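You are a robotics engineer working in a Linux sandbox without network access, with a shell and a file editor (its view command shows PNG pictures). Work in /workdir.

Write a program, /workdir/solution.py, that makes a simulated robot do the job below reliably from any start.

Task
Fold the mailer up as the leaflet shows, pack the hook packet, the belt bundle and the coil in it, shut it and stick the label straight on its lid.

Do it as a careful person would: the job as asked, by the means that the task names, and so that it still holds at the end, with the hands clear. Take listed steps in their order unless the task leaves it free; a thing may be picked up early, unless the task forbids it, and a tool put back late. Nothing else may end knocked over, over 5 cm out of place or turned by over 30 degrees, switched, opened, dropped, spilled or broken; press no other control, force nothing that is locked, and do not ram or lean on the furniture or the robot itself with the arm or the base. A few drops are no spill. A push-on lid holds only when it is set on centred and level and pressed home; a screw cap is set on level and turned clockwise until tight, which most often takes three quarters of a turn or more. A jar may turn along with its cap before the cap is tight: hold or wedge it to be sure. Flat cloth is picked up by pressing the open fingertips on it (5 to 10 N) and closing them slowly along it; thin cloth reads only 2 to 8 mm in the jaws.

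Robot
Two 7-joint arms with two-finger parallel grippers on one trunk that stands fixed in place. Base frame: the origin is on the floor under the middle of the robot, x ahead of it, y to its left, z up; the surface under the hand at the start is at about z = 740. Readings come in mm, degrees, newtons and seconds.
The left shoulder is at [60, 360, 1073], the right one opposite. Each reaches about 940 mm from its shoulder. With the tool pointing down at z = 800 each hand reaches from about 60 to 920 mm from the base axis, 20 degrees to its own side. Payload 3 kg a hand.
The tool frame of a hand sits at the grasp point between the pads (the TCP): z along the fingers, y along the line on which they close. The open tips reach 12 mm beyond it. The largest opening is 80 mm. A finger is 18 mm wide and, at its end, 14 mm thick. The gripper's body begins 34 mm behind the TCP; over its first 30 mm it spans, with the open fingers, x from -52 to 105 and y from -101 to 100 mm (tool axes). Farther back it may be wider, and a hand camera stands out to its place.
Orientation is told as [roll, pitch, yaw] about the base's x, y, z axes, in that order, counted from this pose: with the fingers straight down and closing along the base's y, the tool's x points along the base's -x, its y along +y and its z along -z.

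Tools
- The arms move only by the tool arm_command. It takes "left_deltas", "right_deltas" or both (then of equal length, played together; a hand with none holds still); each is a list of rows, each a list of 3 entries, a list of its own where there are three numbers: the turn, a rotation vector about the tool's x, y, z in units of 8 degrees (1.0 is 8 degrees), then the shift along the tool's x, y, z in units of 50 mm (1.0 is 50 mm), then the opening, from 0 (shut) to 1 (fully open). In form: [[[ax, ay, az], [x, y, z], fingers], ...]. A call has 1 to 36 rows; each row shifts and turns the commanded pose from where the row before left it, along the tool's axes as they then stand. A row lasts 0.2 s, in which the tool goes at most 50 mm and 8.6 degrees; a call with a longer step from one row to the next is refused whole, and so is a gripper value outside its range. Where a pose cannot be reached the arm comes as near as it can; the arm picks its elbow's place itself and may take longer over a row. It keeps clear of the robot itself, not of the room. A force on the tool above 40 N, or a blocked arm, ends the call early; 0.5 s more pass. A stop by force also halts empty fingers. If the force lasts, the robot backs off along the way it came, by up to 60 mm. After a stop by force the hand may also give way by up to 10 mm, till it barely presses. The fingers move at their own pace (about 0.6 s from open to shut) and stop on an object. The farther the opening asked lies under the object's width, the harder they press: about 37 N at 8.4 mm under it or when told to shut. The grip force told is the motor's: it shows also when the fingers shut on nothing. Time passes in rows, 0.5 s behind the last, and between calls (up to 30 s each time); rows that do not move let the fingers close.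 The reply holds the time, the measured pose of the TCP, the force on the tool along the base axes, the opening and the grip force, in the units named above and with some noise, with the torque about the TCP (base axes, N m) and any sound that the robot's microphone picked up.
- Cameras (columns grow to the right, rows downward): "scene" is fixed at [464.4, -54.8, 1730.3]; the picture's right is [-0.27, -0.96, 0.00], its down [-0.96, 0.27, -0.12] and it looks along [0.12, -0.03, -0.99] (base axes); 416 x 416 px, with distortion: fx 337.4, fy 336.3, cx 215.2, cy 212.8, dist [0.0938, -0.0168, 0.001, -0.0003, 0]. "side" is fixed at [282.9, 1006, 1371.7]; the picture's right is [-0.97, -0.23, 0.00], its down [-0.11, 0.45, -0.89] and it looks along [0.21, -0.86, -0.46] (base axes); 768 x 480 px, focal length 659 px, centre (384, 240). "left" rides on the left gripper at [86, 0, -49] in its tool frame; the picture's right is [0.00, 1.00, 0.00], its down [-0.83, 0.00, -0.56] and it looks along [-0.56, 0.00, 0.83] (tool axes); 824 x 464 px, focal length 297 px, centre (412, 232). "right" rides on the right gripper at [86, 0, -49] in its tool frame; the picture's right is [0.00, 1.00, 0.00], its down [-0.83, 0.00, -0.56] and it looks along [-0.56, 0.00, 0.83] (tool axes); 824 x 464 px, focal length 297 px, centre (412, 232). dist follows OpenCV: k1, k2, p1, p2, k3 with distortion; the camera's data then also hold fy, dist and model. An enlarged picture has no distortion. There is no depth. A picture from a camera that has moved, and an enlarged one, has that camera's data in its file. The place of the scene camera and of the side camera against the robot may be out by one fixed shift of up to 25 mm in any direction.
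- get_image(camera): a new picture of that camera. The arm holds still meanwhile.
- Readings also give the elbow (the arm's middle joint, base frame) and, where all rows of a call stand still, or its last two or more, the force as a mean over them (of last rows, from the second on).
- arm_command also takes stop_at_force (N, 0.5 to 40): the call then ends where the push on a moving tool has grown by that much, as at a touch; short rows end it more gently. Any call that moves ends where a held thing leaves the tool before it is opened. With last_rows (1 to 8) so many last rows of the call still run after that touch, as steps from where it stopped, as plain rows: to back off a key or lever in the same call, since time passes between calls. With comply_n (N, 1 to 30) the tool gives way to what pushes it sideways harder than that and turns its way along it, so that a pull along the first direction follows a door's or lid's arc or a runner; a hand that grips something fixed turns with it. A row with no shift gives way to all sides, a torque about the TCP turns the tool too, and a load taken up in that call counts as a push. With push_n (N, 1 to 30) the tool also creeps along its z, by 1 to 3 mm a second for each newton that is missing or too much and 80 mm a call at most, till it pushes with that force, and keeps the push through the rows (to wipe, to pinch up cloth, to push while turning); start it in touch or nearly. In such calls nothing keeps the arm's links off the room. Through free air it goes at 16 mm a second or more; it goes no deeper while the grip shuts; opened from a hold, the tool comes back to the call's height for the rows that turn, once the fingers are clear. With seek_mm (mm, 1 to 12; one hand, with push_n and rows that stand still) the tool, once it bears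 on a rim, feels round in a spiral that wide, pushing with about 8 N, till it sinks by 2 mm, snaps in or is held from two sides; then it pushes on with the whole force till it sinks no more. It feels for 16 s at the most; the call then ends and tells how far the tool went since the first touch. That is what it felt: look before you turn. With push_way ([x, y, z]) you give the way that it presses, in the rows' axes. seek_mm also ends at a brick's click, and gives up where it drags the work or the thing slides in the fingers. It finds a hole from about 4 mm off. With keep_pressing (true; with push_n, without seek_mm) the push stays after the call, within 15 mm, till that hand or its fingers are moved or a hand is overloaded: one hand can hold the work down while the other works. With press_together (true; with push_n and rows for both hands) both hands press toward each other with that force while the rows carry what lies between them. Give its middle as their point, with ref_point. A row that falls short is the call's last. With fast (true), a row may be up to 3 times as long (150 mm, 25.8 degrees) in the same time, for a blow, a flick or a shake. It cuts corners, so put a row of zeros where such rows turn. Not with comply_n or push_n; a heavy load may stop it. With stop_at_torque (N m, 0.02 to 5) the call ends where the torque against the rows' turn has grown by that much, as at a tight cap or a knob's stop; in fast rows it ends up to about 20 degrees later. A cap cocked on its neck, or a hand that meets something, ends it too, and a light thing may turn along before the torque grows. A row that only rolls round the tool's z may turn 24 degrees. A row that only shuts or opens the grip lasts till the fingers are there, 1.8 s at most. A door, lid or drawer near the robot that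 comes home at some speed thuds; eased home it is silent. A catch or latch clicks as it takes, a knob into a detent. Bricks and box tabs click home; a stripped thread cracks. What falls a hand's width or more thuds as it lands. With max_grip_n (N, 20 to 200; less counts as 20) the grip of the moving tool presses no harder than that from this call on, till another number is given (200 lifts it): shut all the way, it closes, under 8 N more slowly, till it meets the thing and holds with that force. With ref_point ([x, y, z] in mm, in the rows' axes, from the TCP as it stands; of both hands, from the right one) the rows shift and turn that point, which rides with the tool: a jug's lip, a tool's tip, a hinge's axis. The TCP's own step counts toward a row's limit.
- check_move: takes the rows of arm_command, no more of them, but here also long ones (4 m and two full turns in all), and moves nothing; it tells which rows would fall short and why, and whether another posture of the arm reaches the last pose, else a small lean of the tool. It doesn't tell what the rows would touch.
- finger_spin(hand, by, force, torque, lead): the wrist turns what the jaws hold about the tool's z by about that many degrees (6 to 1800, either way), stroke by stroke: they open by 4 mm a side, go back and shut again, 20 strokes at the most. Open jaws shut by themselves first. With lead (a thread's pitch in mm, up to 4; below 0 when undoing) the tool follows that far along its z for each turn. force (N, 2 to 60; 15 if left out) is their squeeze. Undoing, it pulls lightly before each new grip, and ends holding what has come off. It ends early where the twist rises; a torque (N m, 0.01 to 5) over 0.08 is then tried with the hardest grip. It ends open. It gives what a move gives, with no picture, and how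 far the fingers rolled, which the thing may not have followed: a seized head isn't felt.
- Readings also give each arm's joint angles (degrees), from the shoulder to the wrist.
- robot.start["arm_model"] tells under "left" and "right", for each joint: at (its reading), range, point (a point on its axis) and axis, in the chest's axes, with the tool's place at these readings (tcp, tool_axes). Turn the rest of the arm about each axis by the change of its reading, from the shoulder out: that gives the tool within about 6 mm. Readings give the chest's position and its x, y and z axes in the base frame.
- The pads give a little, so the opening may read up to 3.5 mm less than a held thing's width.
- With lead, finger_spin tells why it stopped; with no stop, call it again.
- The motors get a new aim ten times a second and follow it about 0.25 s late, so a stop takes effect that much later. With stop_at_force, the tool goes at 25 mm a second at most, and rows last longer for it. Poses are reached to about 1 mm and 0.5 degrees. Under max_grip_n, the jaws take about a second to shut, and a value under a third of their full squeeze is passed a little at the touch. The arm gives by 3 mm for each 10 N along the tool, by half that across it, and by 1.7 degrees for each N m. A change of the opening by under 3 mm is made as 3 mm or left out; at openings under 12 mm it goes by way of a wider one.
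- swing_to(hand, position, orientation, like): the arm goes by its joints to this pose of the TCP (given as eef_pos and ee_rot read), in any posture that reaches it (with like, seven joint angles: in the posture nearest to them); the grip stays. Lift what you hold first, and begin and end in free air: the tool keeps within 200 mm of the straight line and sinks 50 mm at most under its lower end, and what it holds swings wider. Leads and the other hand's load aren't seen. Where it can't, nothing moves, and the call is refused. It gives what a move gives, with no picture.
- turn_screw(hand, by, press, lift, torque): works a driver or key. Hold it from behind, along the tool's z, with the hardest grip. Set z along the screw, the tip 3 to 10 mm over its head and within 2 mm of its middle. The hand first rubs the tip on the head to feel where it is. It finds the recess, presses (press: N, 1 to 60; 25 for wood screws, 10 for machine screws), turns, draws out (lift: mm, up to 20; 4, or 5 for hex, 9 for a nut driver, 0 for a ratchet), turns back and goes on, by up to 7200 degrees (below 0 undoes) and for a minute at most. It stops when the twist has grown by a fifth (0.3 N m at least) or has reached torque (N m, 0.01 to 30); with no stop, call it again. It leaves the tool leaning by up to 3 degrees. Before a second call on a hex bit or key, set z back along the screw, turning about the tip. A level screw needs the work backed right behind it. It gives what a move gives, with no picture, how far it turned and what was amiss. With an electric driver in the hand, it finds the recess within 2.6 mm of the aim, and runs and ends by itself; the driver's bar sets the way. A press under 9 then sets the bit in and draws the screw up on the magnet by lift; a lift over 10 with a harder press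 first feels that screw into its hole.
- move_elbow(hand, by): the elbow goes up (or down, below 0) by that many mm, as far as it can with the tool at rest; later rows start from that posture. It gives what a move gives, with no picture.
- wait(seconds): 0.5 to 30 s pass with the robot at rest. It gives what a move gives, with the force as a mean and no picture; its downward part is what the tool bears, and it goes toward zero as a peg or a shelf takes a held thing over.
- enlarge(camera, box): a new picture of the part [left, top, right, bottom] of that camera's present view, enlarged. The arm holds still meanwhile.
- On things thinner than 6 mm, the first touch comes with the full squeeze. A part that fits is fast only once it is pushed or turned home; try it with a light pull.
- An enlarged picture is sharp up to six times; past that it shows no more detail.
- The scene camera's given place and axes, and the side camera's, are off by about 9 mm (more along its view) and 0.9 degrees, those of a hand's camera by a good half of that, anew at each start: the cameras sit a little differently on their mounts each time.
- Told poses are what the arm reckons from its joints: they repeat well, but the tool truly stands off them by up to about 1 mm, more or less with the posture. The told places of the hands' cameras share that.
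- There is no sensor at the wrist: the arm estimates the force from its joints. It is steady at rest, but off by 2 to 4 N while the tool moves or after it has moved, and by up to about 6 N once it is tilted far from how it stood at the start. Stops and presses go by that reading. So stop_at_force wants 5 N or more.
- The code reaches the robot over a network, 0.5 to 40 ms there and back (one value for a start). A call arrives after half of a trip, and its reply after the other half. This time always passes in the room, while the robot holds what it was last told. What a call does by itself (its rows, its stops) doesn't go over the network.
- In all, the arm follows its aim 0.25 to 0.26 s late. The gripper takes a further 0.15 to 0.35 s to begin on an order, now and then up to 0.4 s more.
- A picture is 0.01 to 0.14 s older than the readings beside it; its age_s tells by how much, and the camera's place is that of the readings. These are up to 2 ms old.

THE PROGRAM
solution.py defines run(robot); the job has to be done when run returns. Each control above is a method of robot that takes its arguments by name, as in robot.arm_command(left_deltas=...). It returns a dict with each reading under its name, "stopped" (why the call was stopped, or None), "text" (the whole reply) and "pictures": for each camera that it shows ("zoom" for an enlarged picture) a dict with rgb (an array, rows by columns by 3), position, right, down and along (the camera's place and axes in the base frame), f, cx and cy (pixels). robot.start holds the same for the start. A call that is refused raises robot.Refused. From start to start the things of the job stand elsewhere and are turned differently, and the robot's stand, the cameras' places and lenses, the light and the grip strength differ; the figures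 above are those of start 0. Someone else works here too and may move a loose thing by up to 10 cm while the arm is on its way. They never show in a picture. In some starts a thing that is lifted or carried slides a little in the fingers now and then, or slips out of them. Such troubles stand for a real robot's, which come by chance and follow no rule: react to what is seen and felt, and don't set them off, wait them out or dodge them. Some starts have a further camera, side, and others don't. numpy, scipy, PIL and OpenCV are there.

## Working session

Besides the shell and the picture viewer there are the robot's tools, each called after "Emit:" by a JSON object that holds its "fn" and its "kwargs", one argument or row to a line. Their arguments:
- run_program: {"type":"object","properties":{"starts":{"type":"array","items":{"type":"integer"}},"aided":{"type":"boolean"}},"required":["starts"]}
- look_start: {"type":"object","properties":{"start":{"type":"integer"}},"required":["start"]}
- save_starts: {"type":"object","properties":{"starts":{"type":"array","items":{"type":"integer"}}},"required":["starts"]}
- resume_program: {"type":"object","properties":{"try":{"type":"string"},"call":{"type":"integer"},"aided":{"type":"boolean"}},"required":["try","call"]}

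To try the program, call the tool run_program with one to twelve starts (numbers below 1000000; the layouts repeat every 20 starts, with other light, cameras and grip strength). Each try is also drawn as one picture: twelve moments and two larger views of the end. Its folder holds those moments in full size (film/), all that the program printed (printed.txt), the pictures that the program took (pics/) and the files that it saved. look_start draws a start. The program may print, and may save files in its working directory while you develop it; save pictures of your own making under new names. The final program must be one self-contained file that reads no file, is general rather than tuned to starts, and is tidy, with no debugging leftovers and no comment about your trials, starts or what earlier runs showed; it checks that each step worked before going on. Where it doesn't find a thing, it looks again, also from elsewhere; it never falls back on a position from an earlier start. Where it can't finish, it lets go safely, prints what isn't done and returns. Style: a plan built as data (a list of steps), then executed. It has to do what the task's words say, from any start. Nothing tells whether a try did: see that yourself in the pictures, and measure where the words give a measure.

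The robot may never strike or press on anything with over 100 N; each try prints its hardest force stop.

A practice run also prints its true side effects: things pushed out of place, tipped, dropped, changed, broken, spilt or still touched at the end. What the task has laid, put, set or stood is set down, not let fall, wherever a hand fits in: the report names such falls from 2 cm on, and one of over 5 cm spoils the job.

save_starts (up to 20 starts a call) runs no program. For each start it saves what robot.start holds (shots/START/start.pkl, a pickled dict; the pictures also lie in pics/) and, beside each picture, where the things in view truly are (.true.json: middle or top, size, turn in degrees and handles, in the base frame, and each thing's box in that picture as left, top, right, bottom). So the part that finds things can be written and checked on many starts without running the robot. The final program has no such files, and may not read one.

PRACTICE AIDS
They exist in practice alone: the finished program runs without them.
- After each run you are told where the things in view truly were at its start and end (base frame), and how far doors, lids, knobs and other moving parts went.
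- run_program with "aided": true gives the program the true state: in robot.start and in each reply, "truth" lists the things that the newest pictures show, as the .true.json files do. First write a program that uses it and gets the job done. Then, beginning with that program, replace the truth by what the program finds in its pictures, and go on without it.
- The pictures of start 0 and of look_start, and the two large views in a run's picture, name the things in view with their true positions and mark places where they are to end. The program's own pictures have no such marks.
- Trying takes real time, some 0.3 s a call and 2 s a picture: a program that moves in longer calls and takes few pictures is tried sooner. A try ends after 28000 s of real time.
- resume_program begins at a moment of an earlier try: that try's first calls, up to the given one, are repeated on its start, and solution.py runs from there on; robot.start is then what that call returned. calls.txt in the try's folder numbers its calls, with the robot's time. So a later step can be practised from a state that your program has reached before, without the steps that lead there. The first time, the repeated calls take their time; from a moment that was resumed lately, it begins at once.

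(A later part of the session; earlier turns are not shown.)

```bash
cd /workdir; cat src/d_job.py
```

```text
# ---------------------------------------------------------------- the bench and what is on it

ROBOT_FRONT = 185.0  # the blank must not come nearer to the robot
OVERHANG = 11.0      # of the blank over the bench's edge, where its front wall is lifted
MIDDLE = 40.0        # from the middle of the base toward the lid: the point that the blank is turned about
SURVEY = [(520, 130, 90, 22), (420, 190, 0, 25), (620, 190, 180, 25), (400, 400, 0, 25), (650, 380, 180, 25)]

# Rectangles ((u from, to), (v from, to)) in the mailer's frame.
BLANK_ZONES = [((-250, 250), (-54, 54)), ((-150, 150), (-122, 210)), ((-88, 88), (210, 291))]
HAND_ZONES = [((0, 305), (-120, 170)), ((0, 430), (-35, 35))]   # where the right hand is as low as the feeder
BOX_ZONES = [((-110, 160), (-60, 130))]                         # the folded box with its open lid
WORK_ZONE = ((-300, 300), (-500, 300))                          # where no loose thing may lie


def distance_to(zone, frame, points):
    """How far points on the bench lie from a rectangle of a frame; below zero inside it."""
    low, high = np.transpose(zone)
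    local = (points[..., :2] - frame.origin[:2]) @ frame.axes[:2, :2]
    beyond = np.maximum(low - local, local - high)
    return norm(np.maximum(beyond, 0)) + np.minimum(beyond.max(axis=-1), 0)


class Job:
    """What is known of the bench and of the things on it."""

    def __init__(self, robot):
        self.arms = Arms(robot)
        self.eyes = Eyes(self.arms)
        self.mailer = self.label = self.feeder = None
        self.items, self.packed, self.doubts = {}, set(), {}
        self.edge = self.back = self.bare = self.spot = None
        self.locked, self.label_slid, self.labelled = set(), 0.0, False

    @property
    def place(self):
        """Where the mailer is worked on."""
        return level(*self.spot, -90)

    @property
    def flat_place(self):
        """The same as long as the lid lies flat and needs room."""
        return level(min(self.spot[0], max(self.back - 300, self.edge + 70)), self.spot[1], -90)

    @property
    def edge_place(self):
        return level(self.edge - OVERHANG + 122, self.spot[1], -90)

    def expect(self, folds, doubt=12.0):
        """Notes what creases should now be like; the next look measures them."""
        self.mailer.folds.update(folds)
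        self.doubts.update(dict.fromkeys(folds, doubt))

    def settle(self, creases):
        """Notes that these creases are held square by the box itself."""
        self.mailer.folds.update(dict.fromkeys(creases, 90.0))
        self.doubts = {crease: doubt for crease, doubt in self.doubts.items() if crease not in creases}

    def views(self, ways):
        self.arms.visit(ways)
        return [self.eyes.view(side) for side in ways]

    def look(self):
        """Draws both hands back to the mailer's sides and finds it anew."""
        middle, views = level(*self.mailer.frame.point((0, MIDDLE, 0))[:2], -90), []
        for swing in (0, 35, -35):
            views += self.views({side: lookout(middle, (0, 0, 45), 90 - side * (90 + swing), 48, 430)
                                 for side in HANDS})
            if self.find_mailer(views):
                return
        raise Failed("the mailer is not to be found")

    def find_mailer(self, views):
        mailer, share = self.eyes.mailer(views, self.mailer, self.doubts)
        if share < 0.6:
            flat = self.mailer.angle("back") < 20 and self.eyes.blank(views)
            guess = Mailer(flat.frame, self.mailer.folds) if flat else self.mailer
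            mailer, share = self.eyes.mailer(views, guess, self.doubts, 6.0 if flat else 50.0)
        if share >= 0.6:
            self.mailer, self.doubts = mailer, {}
        return share >= 0.6

    def hover(self, side, way):
        """Sends a hand to way(mailer's frame), and anew while the other hand sees that the mailer has been moved."""
        for _ in range(5):
            before = self.mailer
            self.arms.travel({side: [way(before.frame)]})
            self.find_mailer([self.eyes.view(-side)])
            if norm(self.mailer.frame.origin - before.frame.origin) < 6:
                self.mailer = before
                return before.frame
        raise Failed("the mailer does not stay where it is seen")

    def crowding(self, frame, zones, margin=30.0):
        """Grows as these zones of a frame come within the margin of the feeder."""
        return max(0.0, margin - min(distance_to(zone, frame, self.feeder).min() for zone in zones)) ** 2

    def blank_crowding(self, frame):
        """Grows as the flat blank comes near the feeder, the leaflet or the robot."""
        x = frame.point([(u, v, 0) for us, vs in BLANK_ZONES for u in us for v in vs])[:, 0]
        return self.crowding(frame, BLANK_ZONES) + max(0.0, x.max() + 10 - self.back, ROBOT_FRONT - x.min()) ** 2

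    def let_go(self):
        """Sets down what the hands carry, opens them and lifts them clear, wherever they are."""
        arms = self.arms
        for side in sorted(HANDS, key=lambda side: arms.width(side) < 5):
            arms.aim[side] = arms.pose(side)
            if arms.tip(side)[2] < BENCH + 220:
                if arms.gap[side] == 0 and arms.width(side) > 30:
                    arms.send({side: [Way(np.array([*arms.aim[side][0][:2], BENCH + TIP + 5]))]}, stop_at_force=7)
                arms.send({side: [Way(gap=min(OPEN, arms.width(side) + 30), rows=4)]})
                clear = Way(*arms.aim[side]).back(50)
                arms.send({side: [clear, Way(np.array([*clear.point[:2], BENCH + 260]))]})


def survey(job):
    """Finds the blank, the things to pack, the label and the bounds of the free bench."""
    eyes, views = job.eyes, []
    for count, (x, y, camera, tilt) in enumerate(SURVEY, 1):
        views += job.views({side: lookout(level(x, -side * y, 0), (0, 0, 0), -side * camera, tilt, 420)
                            for side in HANDS})
        blank = count >= 3 and eyes.blank(views)
        job.mailer = blank and eyes.calibrate(views, blank)
        if job.mailer:
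            job.edge, job.bare = eyes.front_edge(views), eyes.bare(views)
            job.label = eyes.label(views, job.edge)
            job.items = {item: eyes.item(views, item) for item in ITEMS}
            if job.label and all(job.items.values()):
                job.back = eyes.back_limit(views, job.mailer, job.items.values())
                job.feeder = job.label.point(np.insert(along_outline(FEEDER, 20)[0], 2, 0, axis=1))
                job.spot = choose_spot(job)
                return
    raise Failed("not everything was found")


def choose_spot(job):
    """A work place near the middle at which blank and hands keep clear of the feeder and the left arm has room."""
    def cost(spot):
        job.spot = spot
        return (job.crowding(job.place, HAND_ZONES, 15) + job.crowding(job.edge_place, BLANK_ZONES)
                + job.crowding(job.flat_place, BLANK_ZONES) + 0.2 * abs(spot[0] - 480) + 0.1 * abs(spot[1])
                + max(0, 500 - norm(spot - SHOULDERS[LEFT][:2])) + 3 * max(0, spot[0] + 210 - job.back))

    nearest = max(460, job.edge + 115)
    return min(((x, y) for x in nearest + np.arange(0, 80, 10) for y in range(-20, 220, 10)), key=cost)


def choose_lid_spot(job):
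    """The same for the folded box, which needs less room, while the hands have to reach farther for its lid."""
    nearest = max(450, job.edge + 85)
    return min(((x, y) for x in nearest + np.arange(0, 40, 10) for y in range(-10, 220, 10)),
               key=lambda spot: job.crowding(level(*spot, -90), BOX_ZONES) + 0.1 * norm(np.subtract(spot, (465, -10))))


# ---------------------------------------------------------------- sliding the flat blank

SKIM = 1.0                         # height of fingertips that push the flat card
CORNER = np.array([159.0, 69.5])   # of a shut hand that stands between an ear and a side wall


@dataclass(frozen=True)
class Cage:
    """Shut fingers in two opposite inner corners of the blank; the right hand's corner has these signs of u and v."""
    u: int
    v: int

    def way(self, side, frame, slack, z, rows=1):
        corner = side * (CORNER + slack) * (self.u, self.v)
        return frame.way((*corner, z), tool(90 - 90 * side * self.u), 0, rows=rows)

    def cost(self, job, frames):
        """Low if the hands stay side by side and clear of the feeder while the blank goes through these frames."""
        zones = [np.sort(np.array(zone) * [[side * self.u], [side * self.v]])
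                 for side in HANDS for zone in (((109, 190), (-32, 171)), ((190, 264), (54, 85)))]
        apart = np.array([-2 * frame.axes[1, :2] @ (CORNER * (self.u, self.v)) for frame in frames])
        cramped = sum(cramp(side, self.way(side, frame, 0, 10)) ** 2 for side in HANDS for frame in frames)
        return (sum(3 * job.crowding(frame, zones, 25) for frame in frames) + cramped
                + 100 * (np.maximum(110 - apart, 0) ** 2).sum() + 0.02 * (350 - apart.min()))


CAGES = [Cage(u, v) for u in (1, -1) for v in (1, -1)]


def pose_of(frame):
    """The x and y of the blank's middle, and its yaw within half a turn of facing the robot."""
    return (*frame.point((0, MIDDLE, 0))[:2], wrap(frame.yaw + 90) - 90)


def between(job, poses, step):
    """Frames of the blank along straight legs between poses, a step apart at most."""
    legs = [np.linspace(start, end, int(norm((end - start) * (1, 1, 5.6)) / step) + 2)[1:]
            for start, end in zip(np.array(poses), np.array(poses[1:]))]
    return [level(*pose).moved(0, -MIDDLE, 0) for pose in np.vstack([poses[:1], *legs])]


def plan_slide(job):
    """The legs, as (cage, start, end), that take the blank to a free place, turn it there and bring it to the edge."""
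    start, goal = pose_of(job.mailer.frame), pose_of(job.edge_place)

    def plan(centre):
        poses = [start, (*centre, start[2]), (*centre, np.clip(start[2], -178, -2)), (*centre, -90), goal]
        legs = [leg for leg in zip(poses, poses[1:]) if norm(np.subtract(*leg)) > 4] or [(start, goal)]
        frames = [between(job, leg, 60) for leg in legs]
        costs = [{cage: cage.cost(job, stretch) for cage in CAGES} for stretch in frames]
        total, cages = min(((sum(map(dict.get, costs, cages)) + 100 * len(list(groupby(cages))), cages)
                            for cages in product(CAGES, repeat=len(legs))), key=lambda option: option[0])
        total += sum(map(job.blank_crowding, sum(frames, []))) + 0.3 * norm(np.diff(poses, axis=0)[:, :2]).sum()
        return total, [(cage, *leg) for cage, leg in zip(cages, legs)]

    centres = [(x, y) for x in np.arange(max(goal[0], 440), 640, 40) for y in range(-120, 240, 40)]
    return min(map(plan, [start[:2], goal[:2]] + centres), key=lambda option: option[0])[1]


def at_edge(job):
    frame, goal = job.mailer.frame, job.edge_place
    u, v, _ = goal.local(frame.point((FRONT_PINCH.spot[0], -122, 0)))
    return abs(u - FRONT_PINCH.spot[0]) < 15 and abs(v + 122) < 4 and abs(wrap(frame.yaw - goal.yaw)) < 4


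def slide_blank(job):
    """Makes the next stroke of the blank's way to the bench's edge."""
    arms, eyes = job.arms, job.eyes
    cage, legs = next(groupby(plan_slide(job), key=lambda leg: leg[0]))
    start = job.mailer.frame
    frames = between(job, [pose_of(start)] + [end for *_, end in legs], 11.5)
    arms.travel({side: [cage.way(side, start, 9, z) for z in (110, 9)] for side in HANDS})
    seen, share = eyes.mailer([eyes.view(side) for side in HANDS], job.mailer, {})
    if share < 0.35 or norm(seen.frame.origin - start.origin) > 6:
        raise Failed("the blank is not between the fingers")
    arms.work({side: [cage.way(side, start, 7, SKIM, rows=6), Way()] for side in HANDS})
    if max(arms.tip(side)[2] for side in HANDS) > BENCH + CARD - 0.7:
        raise Failed("a finger stands on the blank")
    job.mailer.frame = frames[-1]
    arms.work({side: [cage.way(side, start, 0, SKIM, rows=3)] + [cage.way(side, frame, 0, SKIM) for frame in frames]
               + [Way(rows=2)] for side in HANDS})
    arms.travel({side: [cage.way(side, frames[-1], 5, z) for z in (4, 110)] for side in HANDS})


# ---------------------------------------------------------------- the things to pack

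CARRY = 26.0         # things are carried this low, to be safe if they slip


def in_the_way(job):
    """A test for points on the bench: would a thing there be hit by the blank or by the hands that fold it?"""
    frames = [frame for _, *leg in plan_slide(job) for frame in between(job, leg, 50)]

    def test(points, margin=0.0):
        swept = np.min([distance_to(zone, frame, points) for frame in frames for zone in BLANK_ZONES], axis=0)
        return (swept < 50 + margin) | (distance_to(WORK_ZONE, job.place, points) < margin)
    return test


def way_is_clear(job):
    return not in_the_way(job)(np.array([frame.origin for frame in job.items.values()])).any()


def clear_the_way(job):
    """Moves the things that are in the way to the nearest bare places on the left."""
    arms, blocked = job.arms, in_the_way(job)
    cells = GRID[::4, ::4]
    roomy = cv2.distanceTransform(np.uint8(job.bare), cv2.DIST_L2, 5)[::4, ::4] * CELL > 45
    places = cells[roomy & (cells[..., 0] < min(700, job.back - 80)) & (cells[..., 1] > job.spot[1])]
    places = places[~blocked(places, 12.0) & (norm(places - SHOULDERS[LEFT][:2]) > 320)]
    for item in sorted(ITEMS, key=lambda item: -job.items[item].origin[1]):
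        if blocked(job.items[item].origin):
            frame = pick(job, item)
            room = np.min([norm(places - job.items[other].origin[:2]) for other in ITEMS if other != item], axis=0)
            goal = min(zip(norm(places - frame.origin[:2]) + 10 * np.maximum(105 - room, 0), map(tuple, places)))[1]
            job.items[item] = goal = level(*goal, frame.yaw)
            held = Way(*arms.aim[LEFT])
            arms.travel({LEFT: [frame.carrying(held, goal)]})
            check_item(job, item)
            arms.work({LEFT: [frame.carrying(held, goal.moved(0, 0, 0.5 - CARRY), rows=8)]})
            arms.leave(LEFT, item.width + 18, 60)


def over_item(job, item, z, gap=None, rows=1):
    """The upright left hand over an item, turned so that the fingers have room and the hand keeps off the mailer."""
    frame, others = job.items[item], np.array([job.items[other].origin for other in ITEMS if other != item])
    standing = BLANK.rim_points(job.mailer.slabs())
    standing = standing[standing[:, 2] > BENCH + 35]

    def cost(camera):
        hand = level(*frame.origin[:2], camera)
        fingers = distance_to(((-9, 9), (-item.width / 2 - 25, item.width / 2 + 25)), hand, others).min() - 35
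        body = min(distance_to(zone, hand, standing).min(initial=100)
                   for zone in (((-50, 31), (-101, 101)), ((0, 105), (-16, 16))))
        return max(0, 10 - fingers) + max(0, 20 - body) + 0.02 * abs(camera - 135)

    cameras = range(0, 250, 15) if item.round else [frame.yaw + turns * 180 for turns in (-1, 0, 1, 2)]
    camera = min((camera for camera in cameras if -10 <= camera <= 260), key=cost)
    return level(*frame.origin[:2], 0).way((0, 0, z), tool(camera), gap, rows=rows)


def search_item(job, item):
    """Looks for an item around the place where it last was."""
    around, views = level(*job.items[item].origin[:2], 0), []
    for camera in (90, 180, 10):
        views += job.views({LEFT: lookout(around, (0, 0, 0), camera, 22, 380)})
        frame = job.eyes.item(views, item)
        if frame:
            return frame
    raise Failed(f"the {item.name} is not to be found")


def pick(job, item):
    """Lifts an item a little with the left hand; gives the frame in which it lay."""
    arms, over = job.arms, partial(over_item, job, item)
    for _ in range(5):
        arms.travel({LEFT: [over(120, OPEN), over(55)]})
        before, seen = job.items[item], job.eyes.item([job.eyes.view(LEFT)], item)
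        job.items[item] = seen or search_item(job, item)
        if seen and norm(seen.origin - before.origin) < 8:
            arms.travel({LEFT: [over(30, item.width + 22)]})
            arms.work({LEFT: [over(item.grip, rows=7), Way(gap=0, rows=5), over(item.grip + CARRY, rows=3)]})
            check_item(job, item)
            return seen
    raise Failed(f"the {item.name} does not stay where it is seen")


def check_item(job, item):
    if abs(job.arms.width(LEFT) - item.width) > 6:
        raise Failed(f"the {item.name} is not in the fingers")


def pack(job, item):
    """Sets an item down in the mailer; a round one is then nudged toward its side wall."""
    arms, frame, side = job.arms, job.mailer.frame, np.sign(item.place)
    axes, z = about_y(-15 * side) @ tool(-90), 17 if side else 28

    def way(u, height, gap=None, rows=1):
        return frame.way((u, 2, height), axes, gap, rows=rows)

    pick(job, item)
    job.items[item] = level(*frame.point((-240, -5, 0))[:2], frame.yaw + 90)
    arms.travel({LEFT: [frame.way((-240, -5, item.grip + CARRY), tool(-90))]})
    check_item(job, item)
    arms.travel({LEFT: [frame.way((-200, -5, 105), tool(-90))]})
    frame = job.hover(LEFT, lambda frame: frame.way((0.6 * item.place, 2, 105), axes))
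    check_item(job, item)
    arms.travel({LEFT: [way(0.8 * item.place, 70)]})
    arms.work({LEFT: [way(item.place, z, rows=8), Way(gap=item.width + 6, rows=4)]})
    if side:
        arms.work({LEFT: [way(item.place + 3 * side, z + 1, item.width - 8, 4),
                          way(item.place - 2 * side, z + 4, item.width + 4, 3)]})
    arms.travel({LEFT: [way(0.8 * item.place, 70), way(0.6 * item.place, 110)]})


def look_inside(job):
    """Sees from above what lies in the mailer."""
    frame = job.mailer.frame
    job.arms.travel({LEFT: [frame.way((0, 5, 150), tool(-90), OPEN)]})
    job.packed = job.eyes.contents(job.eyes.view(LEFT), frame)
    job.items.update(dict.fromkeys(job.packed, frame))
    job.look()
```

```bash
cd /workdir; cat src/a_motion.py src/f_plan.py
```

```text
"""Folds a die-cut mailer, packs three things in it, shuts it and labels it."""
import re
from contextlib import suppress
from dataclasses import dataclass, field, replace
from functools import partial
from itertools import groupby, product
from typing import Callable

import cv2
import numpy as np
from scipy.optimize import least_squares
from scipy.spatial.transform import Rotation

LEFT, RIGHT = -1, 1
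HANDS = {LEFT: "left", RIGHT: "right"}
UP = np.array([0.0, 0.0, 1.0])
TIP = 12.0           # the fingertips reach this far beyond the TCP
OPEN = 80.0          # largest opening
NEAR, FAR = -1, 1
CAMERA, CAMERA_AXIS = np.array([86.0, 0.0, -49.0]), np.array([-0.56, 0.0, 0.83])
TOOL_DOWN = np.diag([-1.0, 1.0, -1.0])
CAMERA_MIDDLE = {LEFT: 125.0, RIGHT: 235.0}   # middle of the wrist's range, as the heading of the hand's camera
ELBOW_UP = (10, -12, 0, 136, 15, 54, -45)     # joint angles of either arm as it looks at the work place
ELBOW_OUT = (-65, 65, 85, 135, -50, 88, -45)
ELBOW_IN = (70, 55, -80, 135, 45, 85, -45)
SHOULDERS = {side: np.array([60.0, -360.0 * side, 1073.0]) for side in HANDS}
BENCH = 740.3
JOLT, SNAP, BLOCKED = "passed its limit", "left the tool", "was blocked"   # from the reasons for which a call is stopped


class Failed(Exception):
    """A step did not come off."""


# ---------------------------------------------------------------- geometry

def turn(vector):
    """The rotation matrix of a rotation vector in degrees."""
    return Rotation.from_rotvec(np.asarray(vector, float), degrees=True).as_matrix()


def turn_of(matrix):
    return Rotation.from_matrix(matrix).as_rotvec(degrees=True)


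def about_x(angle):
    return turn([angle, 0, 0])


def about_y(angle):
    return turn([0, angle, 0])


def about_z(angle):
    return turn([0, 0, angle])


def ray(angle):
    return np.array([np.cos(np.radians(angle)), np.sin(np.radians(angle))])


def heading(vector):
    return np.degrees(np.arctan2(vector[1], vector[0]))


def wrap(angle, period=360.0):
    return (angle + period / 2) % period - period / 2


def norm(vector):
    return np.linalg.norm(vector, axis=-1)


def tool(camera, lean=0.0, toward=0.0):
    """Tool axes: fingers down, the camera standing out at one heading, the hand's top leaning toward another."""
    return turn([*(lean * ray(toward + 90)), 0]) @ about_z(camera + 180) @ TOOL_DOWN


def split_tool(axes, side):
    """Tool axes as [lean about x, lean about y, camera heading], the heading within that wrist's range."""
    normal = np.cross(UP, -axes[:, 2])
    lean = normal / max(norm(normal), 1e-9) * np.degrees(np.arctan2(norm(normal), -axes[2, 2]))
    camera = heading((turn(lean).T @ axes)[:, 0])
    return np.array([*lean[:2], CAMERA_MIDDLE[side] + wrap(camera - CAMERA_MIDDLE[side])])


def join_tool(parts):
    return turn([*parts[:2], 0]) @ tool(parts[2])


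@dataclass
class Way:
    """A waypoint of one hand: TCP, tool axes, opening in mm; what is None stays as it is."""
    point: np.ndarray = None
    axes: np.ndarray = None
    gap: float = None
    rows: int = 1

    def back(self, distance):
        """This waypoint drawn back along the fingers."""
        return replace(self, point=self.point - distance * self.axes[:, 2])


@dataclass
class Frame:
    """A place with axes of its own."""
    origin: np.ndarray
    axes: np.ndarray

    @property
    def yaw(self):
        return heading(self.axes[:, 0])

    def point(self, local):
        return np.asarray(local, float) @ self.axes.T + self.origin

    def local(self, point):
        return (np.asarray(point, float) - self.origin) @ self.axes

    def moved(self, *shift):
        return Frame(self.point(shift), self.axes)

    def turned(self, rotation, pivot):
        """This frame after a rotation about a point, both told in its own axes."""
        return Frame(self.point(np.subtract(pivot, rotation @ pivot)), self.axes @ rotation)

    def way(self, local, axes, gap=None, at=(0, 0, TIP), rows=1):
        """The waypoint that brings the tool's point `at` to a place in this frame."""
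        axes = self.axes @ axes
        return Way(self.point(local) - axes @ np.asarray(at, float), axes, gap, rows)

    def carrying(self, way, goal, rows=1):
        """Where a waypoint that rides with this frame comes when the frame moves to a goal."""
        return goal.way(self.local(way.point), self.axes.T @ way.axes, at=(0, 0, 0), rows=rows)


def level(x, y, yaw, height=0.0):
    """A level frame on or above the bench."""
    return Frame(np.array([x, y, BENCH + height]), about_z(yaw))


def cramp(side, way):
    """By how many mm the wrist would come nearer to its shoulder than the bent elbow likes."""
    x, y, z = (SHOULDERS[side] - way.point) @ way.axes
    return max(0.0, 228 - np.hypot(np.hypot(x, y) - 88, z + 207))


def uncramped(side, way):
    """The waypoint with the hand's top leaning away from the shoulder as far as the arm needs."""
    if way.point is None or way.axes is None:
        return way
    outward = ray(heading(way.point - SHOULDERS[side]) + 90)
    ways = (replace(way, axes=turn([*(lean * outward), 0]) @ way.axes) for lean in range(40))
    return next((leaning for leaning in ways if not cramp(side, leaning)), way)


def lookout(frame, target, camera, tilt, distance):
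    """The waypoint from which the hand's camera, tilted off the vertical toward a heading, looks at a target."""
    return frame.way(target, tool(camera, 34 - tilt, camera + 180), OPEN, at=CAMERA + distance * CAMERA_AXIS)


def finger_way(frame, finger, local, axes, gap, up=0.0, rows=1):
    """Places the inner face of the finger on the side -1 or 1 of the frame's second axis, `up` above its tip."""
    return frame.way(local, axes, gap, at=(0, finger * np.sign(axes[1, 1]) * gap / 2, TIP - up), rows=rows)


# ---------------------------------------------------------------- arms

def eased(length, top, gentle):
    """Shares of a stretch for its rows: short steps at both ends, none over `top`."""
    count = 1
    while True:
        rank = np.minimum(np.arange(count) + 1.4, np.arange(count)[::-1] + 1.0)
        steps = np.minimum(top, gentle * rank ** 1.2)
        if steps.sum() >= length:
            return np.cumsum(steps) / steps.sum()
        count += 1


class Arms:
    """Moves the hands through waypoints given in the base frame."""

    def __init__(self, robot):
        self.robot = robot
        self.last = dict(robot.start)
        self.aim = {side: self.pose(side) for side in HANDS}
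        self.gap = {side: min(OPEN, self.width(side)) for side in HANDS}
        self.clicks = 0

    def note(self, reply):
        self.last.update(reply)
        self.clicks += sum(line.count("click") for line in reply["text"].splitlines() if line.startswith("heard"))
        return reply

    def read(self, side, name):
        return np.array(self.last[f"{HANDS[side]}_{name}"], float)

    def pose(self, side):
        axes = Rotation.from_euler("xyz", self.read(side, "ee_rot"), degrees=True).as_matrix()
        return self.read(side, "eef_pos"), axes @ TOOL_DOWN

    def tip(self, side):
        point, axes = self.pose(side)
        return point + TIP * axes[:, 2]

    def width(self, side):
        return float(self.read(side, "width"))

    def give(self, side):
        """How far the hand is pushed off its aim."""
        return self.pose(side)[0] - self.aim[side][0]

    def miss(self, side):
        """How far the hand stands from its aim, in mm; a degree counts as a millimetre."""
        (point, axes), (aim, aim_axes) = self.pose(side), self.aim[side]
        return max(norm(point - aim), norm(turn_of(axes.T @ aim_axes)))

    def poses(self, paths):
        """The (TCP, axes, opening) of each row for each hand; the hands reach their n-th waypoints together."""
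        now = {side: (*self.aim[side], self.gap[side]) for side in paths}
        rows = {side: [] for side in paths}
        for index in range(max(map(len, paths.values()))):
            legs, length, least = {}, 0.0, 1
            for side, path in paths.items():
                way = path[index] if index < len(path) else Way()
                point, axes, gap = now[side]
                now[side] = tuple(old if new is None else new
                                  for old, new in zip(now[side], (way.point, way.axes, way.gap)))
                parts = split_tool(axes, side)
                change = split_tool(now[side][1], side) - parts
                legs[side] = (point, now[side][0] - point, parts, change)
                length = max(length, norm(legs[side][1]), 5.6 * np.hypot(norm(change[:2]), change[2]))
                least = max(least, way.rows)
            shares = eased(length, 40.0, 12.0)
            if len(shares) < least:
                shares = np.arange(1, least + 1) / least
            for side, (point, shift, parts, change) in legs.items():
                rows[side] += [(point + k * shift, join_tool(parts + k * change), now[side][2]) for k in shares]
        return rows

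    def play(self, rows, **options):
        """Sends rows of poses in one call; gives the reason if it was stopped."""
        for side, poses in rows.items():
            options[f"{HANDS[side]}_deltas"] = deltas = []
            for point, axes, gap in poses:
                before, before_axes = self.aim[side]
                deltas.append([(turn_of(before_axes.T @ axes) / 8).tolist(),
                               (before_axes.T @ (point - before) / 50).tolist(), float(np.clip(gap / OPEN, 0, 1))])
                self.aim[side], self.gap[side] = (point, axes), gap
        stopped = self.note(self.robot.arm_command(**options))["stopped"]
        if stopped:
            self.aim = {side: self.pose(side) for side in HANDS}
        return stopped

    def lost_touch(self, stopped):
        """Whether a stop only tells that something has left fingers that stand apart."""
        return SNAP in stopped and any(f"{name} hand" in stopped and self.gap[side] > 20 for side, name in HANDS.items())

    def send(self, paths, despite=(), **options):
        """Plays the paths, going on a few times after stops of the given kinds; gives the reason if it ends early."""
        rows, resumed = self.poses(paths), 0
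        while count := max(map(len, rows.values())):
            resting = {side: [(*self.aim[side], self.gap[side])] * count for side in HANDS}
            stopped = self.play({side: poses[:36] for side, poses in rows.items()}, **options)
            if not stopped:
                rows = {side: poses[36:] for side, poses in rows.items()}
            elif resumed < 3 and (self.lost_touch(stopped) or any(kind in stopped for kind in despite)):
                rows, done, resumed = {**resting, **rows}, int(re.search(r"row (\d+)", stopped)[1]), resumed + 1
                rejoin = self.poses({side: [Way(*poses[done - 1], rows=4)] for side, poses in rows.items()})
                rows = {side: rejoin[side] + poses[done:] for side, poses in rows.items()}
            else:
                return stopped
        return None

    def work(self, paths, despite=(JOLT,)):
        """A move that touches things on its way; card that snaps over may jolt the hand."""
        stopped = self.send(paths, despite)
        if stopped:
            raise Failed(stopped)

    def travel(self, paths):
        """A move that ends in free air, where the hands have to arrive."""
        self.work({side: [uncramped(side, way) for way in path] for side, path in paths.items()}, despite=())
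        goals = {side: Way(*self.aim[side]) for side in paths}
        for attempt in range(3):
            late = [side for side in paths if self.miss(side) > 1.8]
            if not late:
                return
            if attempt:
                self.aim.update({side: self.pose(side) for side in late})
            self.work({side: [goals[side], Way()] for side in late}, despite=())
        if any(self.miss(side) > 4 for side in paths):
            raise Failed("a hand did not get where it was sent")

    def swing(self, side, posture):
        """Goes to the hand's aim by the joints, in the posture nearest to the given one."""
        point, axes = self.aim[side]
        angles = Rotation.from_matrix(axes @ TOOL_DOWN).as_euler("xyz", degrees=True)
        with suppress(self.robot.Refused):
            self.note(self.robot.swing_to(hand=HANDS[side], position=point.tolist(),
                                          orientation=angles.tolist(), like=list(posture)))

    def visit(self, ways):
        """Goes to waypoints high over the bench; an arm that has wound itself up swings there anew."""
        ways = {side: uncramped(side, way) for side, way in ways.items()}
        self.send({side: [way, Way()] for side, way in ways.items()})
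        for side, way in ways.items():
            if norm(self.pose(side)[0] - way.point) > 15:
                self.aim[side] = (way.point, way.axes)
                self.swing(side, ELBOW_UP)
                self.aim[side] = self.pose(side)

    def bear_down(self, side, give=5.5):
        """Lowers a hand until its arm gives by so many mm, at about 3 N each; returns the pose in which it rests."""
        for _ in range(4):
            missing = give - self.give(side)[2]
            if missing < 1:
                break
            self.work({side: [Way(self.aim[side][0] - missing * UP, rows=4)]})
        return Way(self.aim[side][0] + give * UP, self.aim[side][1])

    def take(self, side, way):
        """Comes in along the fingers and shuts them on card."""
        self.travel({side: [way.back(80), way]})
        self.work({side: [Way(gap=20, rows=3), Way(gap=0, rows=5)]})
        self.check_grip(side)

    def check_grip(self, side):
        if self.width(side) < 1.2:
            raise Failed("there is no card in the fingers")

    def leave(self, side, gap=30, distance=70):
        """Opens the fingers and draws them back."""
        self.work({side: [Way(gap=gap, rows=4)]})
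        self.travel({side: [Way(*self.aim[side]).back(distance)]})

    def wait(self, seconds):
        self.note(self.robot.wait(seconds=seconds))

    def picture(self, camera, box=None):
        if box is None:
            return self.note(self.robot.get_image(camera=camera))["pictures"][camera]
        return self.note(self.robot.enlarge(camera=camera, box=[int(v) for v in box]))["pictures"]["zoom"]


# ---------------------------------------------------------------- the plan

@dataclass
class Step:
    """Something to do, the check that it is done, the arms' postures for it, and how often to try."""
    name: str
    act: Callable
    done: Callable
    postures: dict
    tries: int = 3
    look: Callable = Job.look


def folded_to(least, *creases):
    return lambda job: all(job.mailer.angle(crease) >= least for crease in creases)


def wall_stands(job, side):
    return side in job.locked and job.mailer.angle(("outer", side)) > 78


BOTH_UP = {LEFT: ELBOW_UP, RIGHT: ELBOW_UP}
PLAN = [
    Step("find everything", survey, lambda job: job.spot is not None, {}, tries=2),
    Step("move the loose things aside", clear_the_way, way_is_clear, {LEFT: ELBOW_OUT}, tries=5),
    Step("slide the blank to the bench's edge", slide_blank, at_edge, BOTH_UP, tries=6),
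    Step("fold the front wall up", fold_front, folded_to(65, "front"), BOTH_UP, tries=6),
    Step("fold the back wall up", fold_back, folded_to(80, "back"), {LEFT: ELBOW_UP, RIGHT: ELBOW_OUT}),
    *[Step(f"fold the {HANDS[side]} ears in", partial(fold_ears, side=side),
           folded_to(EAR_IN, ("front ear", side), ("back ear", side)), {side: ELBOW_IN, -side: ELBOW_OUT})
      for side in (LEFT, RIGHT)],
    *[Step(f"roll and lock the {HANDS[side]} wall", partial(fold_side, side=side),
           partial(wall_stands, side=side), {side: ELBOW_UP, -side: ELBOW_OUT}, tries=4)
      for side in (RIGHT, LEFT)],
    *[Step(f"pack the {item.name}", partial(pack, item=item),
           lambda job, item=item: item in job.packed, {LEFT: ELBOW_OUT}, tries=4, look=look_inside)
      for item in ITEMS],
    Step("fold the left wing in", partial(fold_wing, side=LEFT), folded_to(84, ("wing", LEFT)),
         {LEFT: ELBOW_UP, RIGHT: ELBOW_OUT}),
    Step("fold the right wing in", partial(fold_wing, side=RIGHT), folded_to(84, ("wing", RIGHT)),
         {LEFT: ELBOW_IN, RIGHT: ELBOW_UP}),
    Step("fold the tuck flap", fold_flap, folded_to(32, "flap"), {LEFT: ELBOW_IN, RIGHT: ELBOW_OUT}),
    Step("shut the lid", shut_lid, folded_to(78, "lid"), {LEFT: ELBOW_IN, RIGHT: ELBOW_OUT}, tries=4),
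    Step("stick the label on", stick_label, lambda job: job.labelled, {RIGHT: ELBOW_OUT},
         tries=4, look=look_at_label),
]


def carry_out(job, step):
    """Acts and looks until the step's check holds; raises Failed if it never does."""
    postures = step.postures
    for _ in range(step.tries):
        if step.done(job):
            return
        try:
            for side, posture in postures.items():
                job.arms.swing(side, posture)
            step.act(job)
        except (Failed, job.arms.robot.Refused) as reason:
            print(f"Trouble at '{step.name}': {reason}")
            job.let_go()
            if BLOCKED in str(reason):
                postures = BOTH_UP if postures is step.postures else step.postures
        if job.mailer:
            step.look(job)
    if not step.done(job):
        raise Failed("the check does not hold")


def run(robot):
    job = Job(robot)
    for index, step in enumerate(PLAN):
        try:
            carry_out(job, step)
        except (Failed, robot.Refused) as reason:
            job.let_go()
            print(f"Gave up ({reason}). Not done: {'; '.join(rest.name for rest in PLAN[index:])}.")
            return
    print("The mailer is folded, packed, shut and labelled.")
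```

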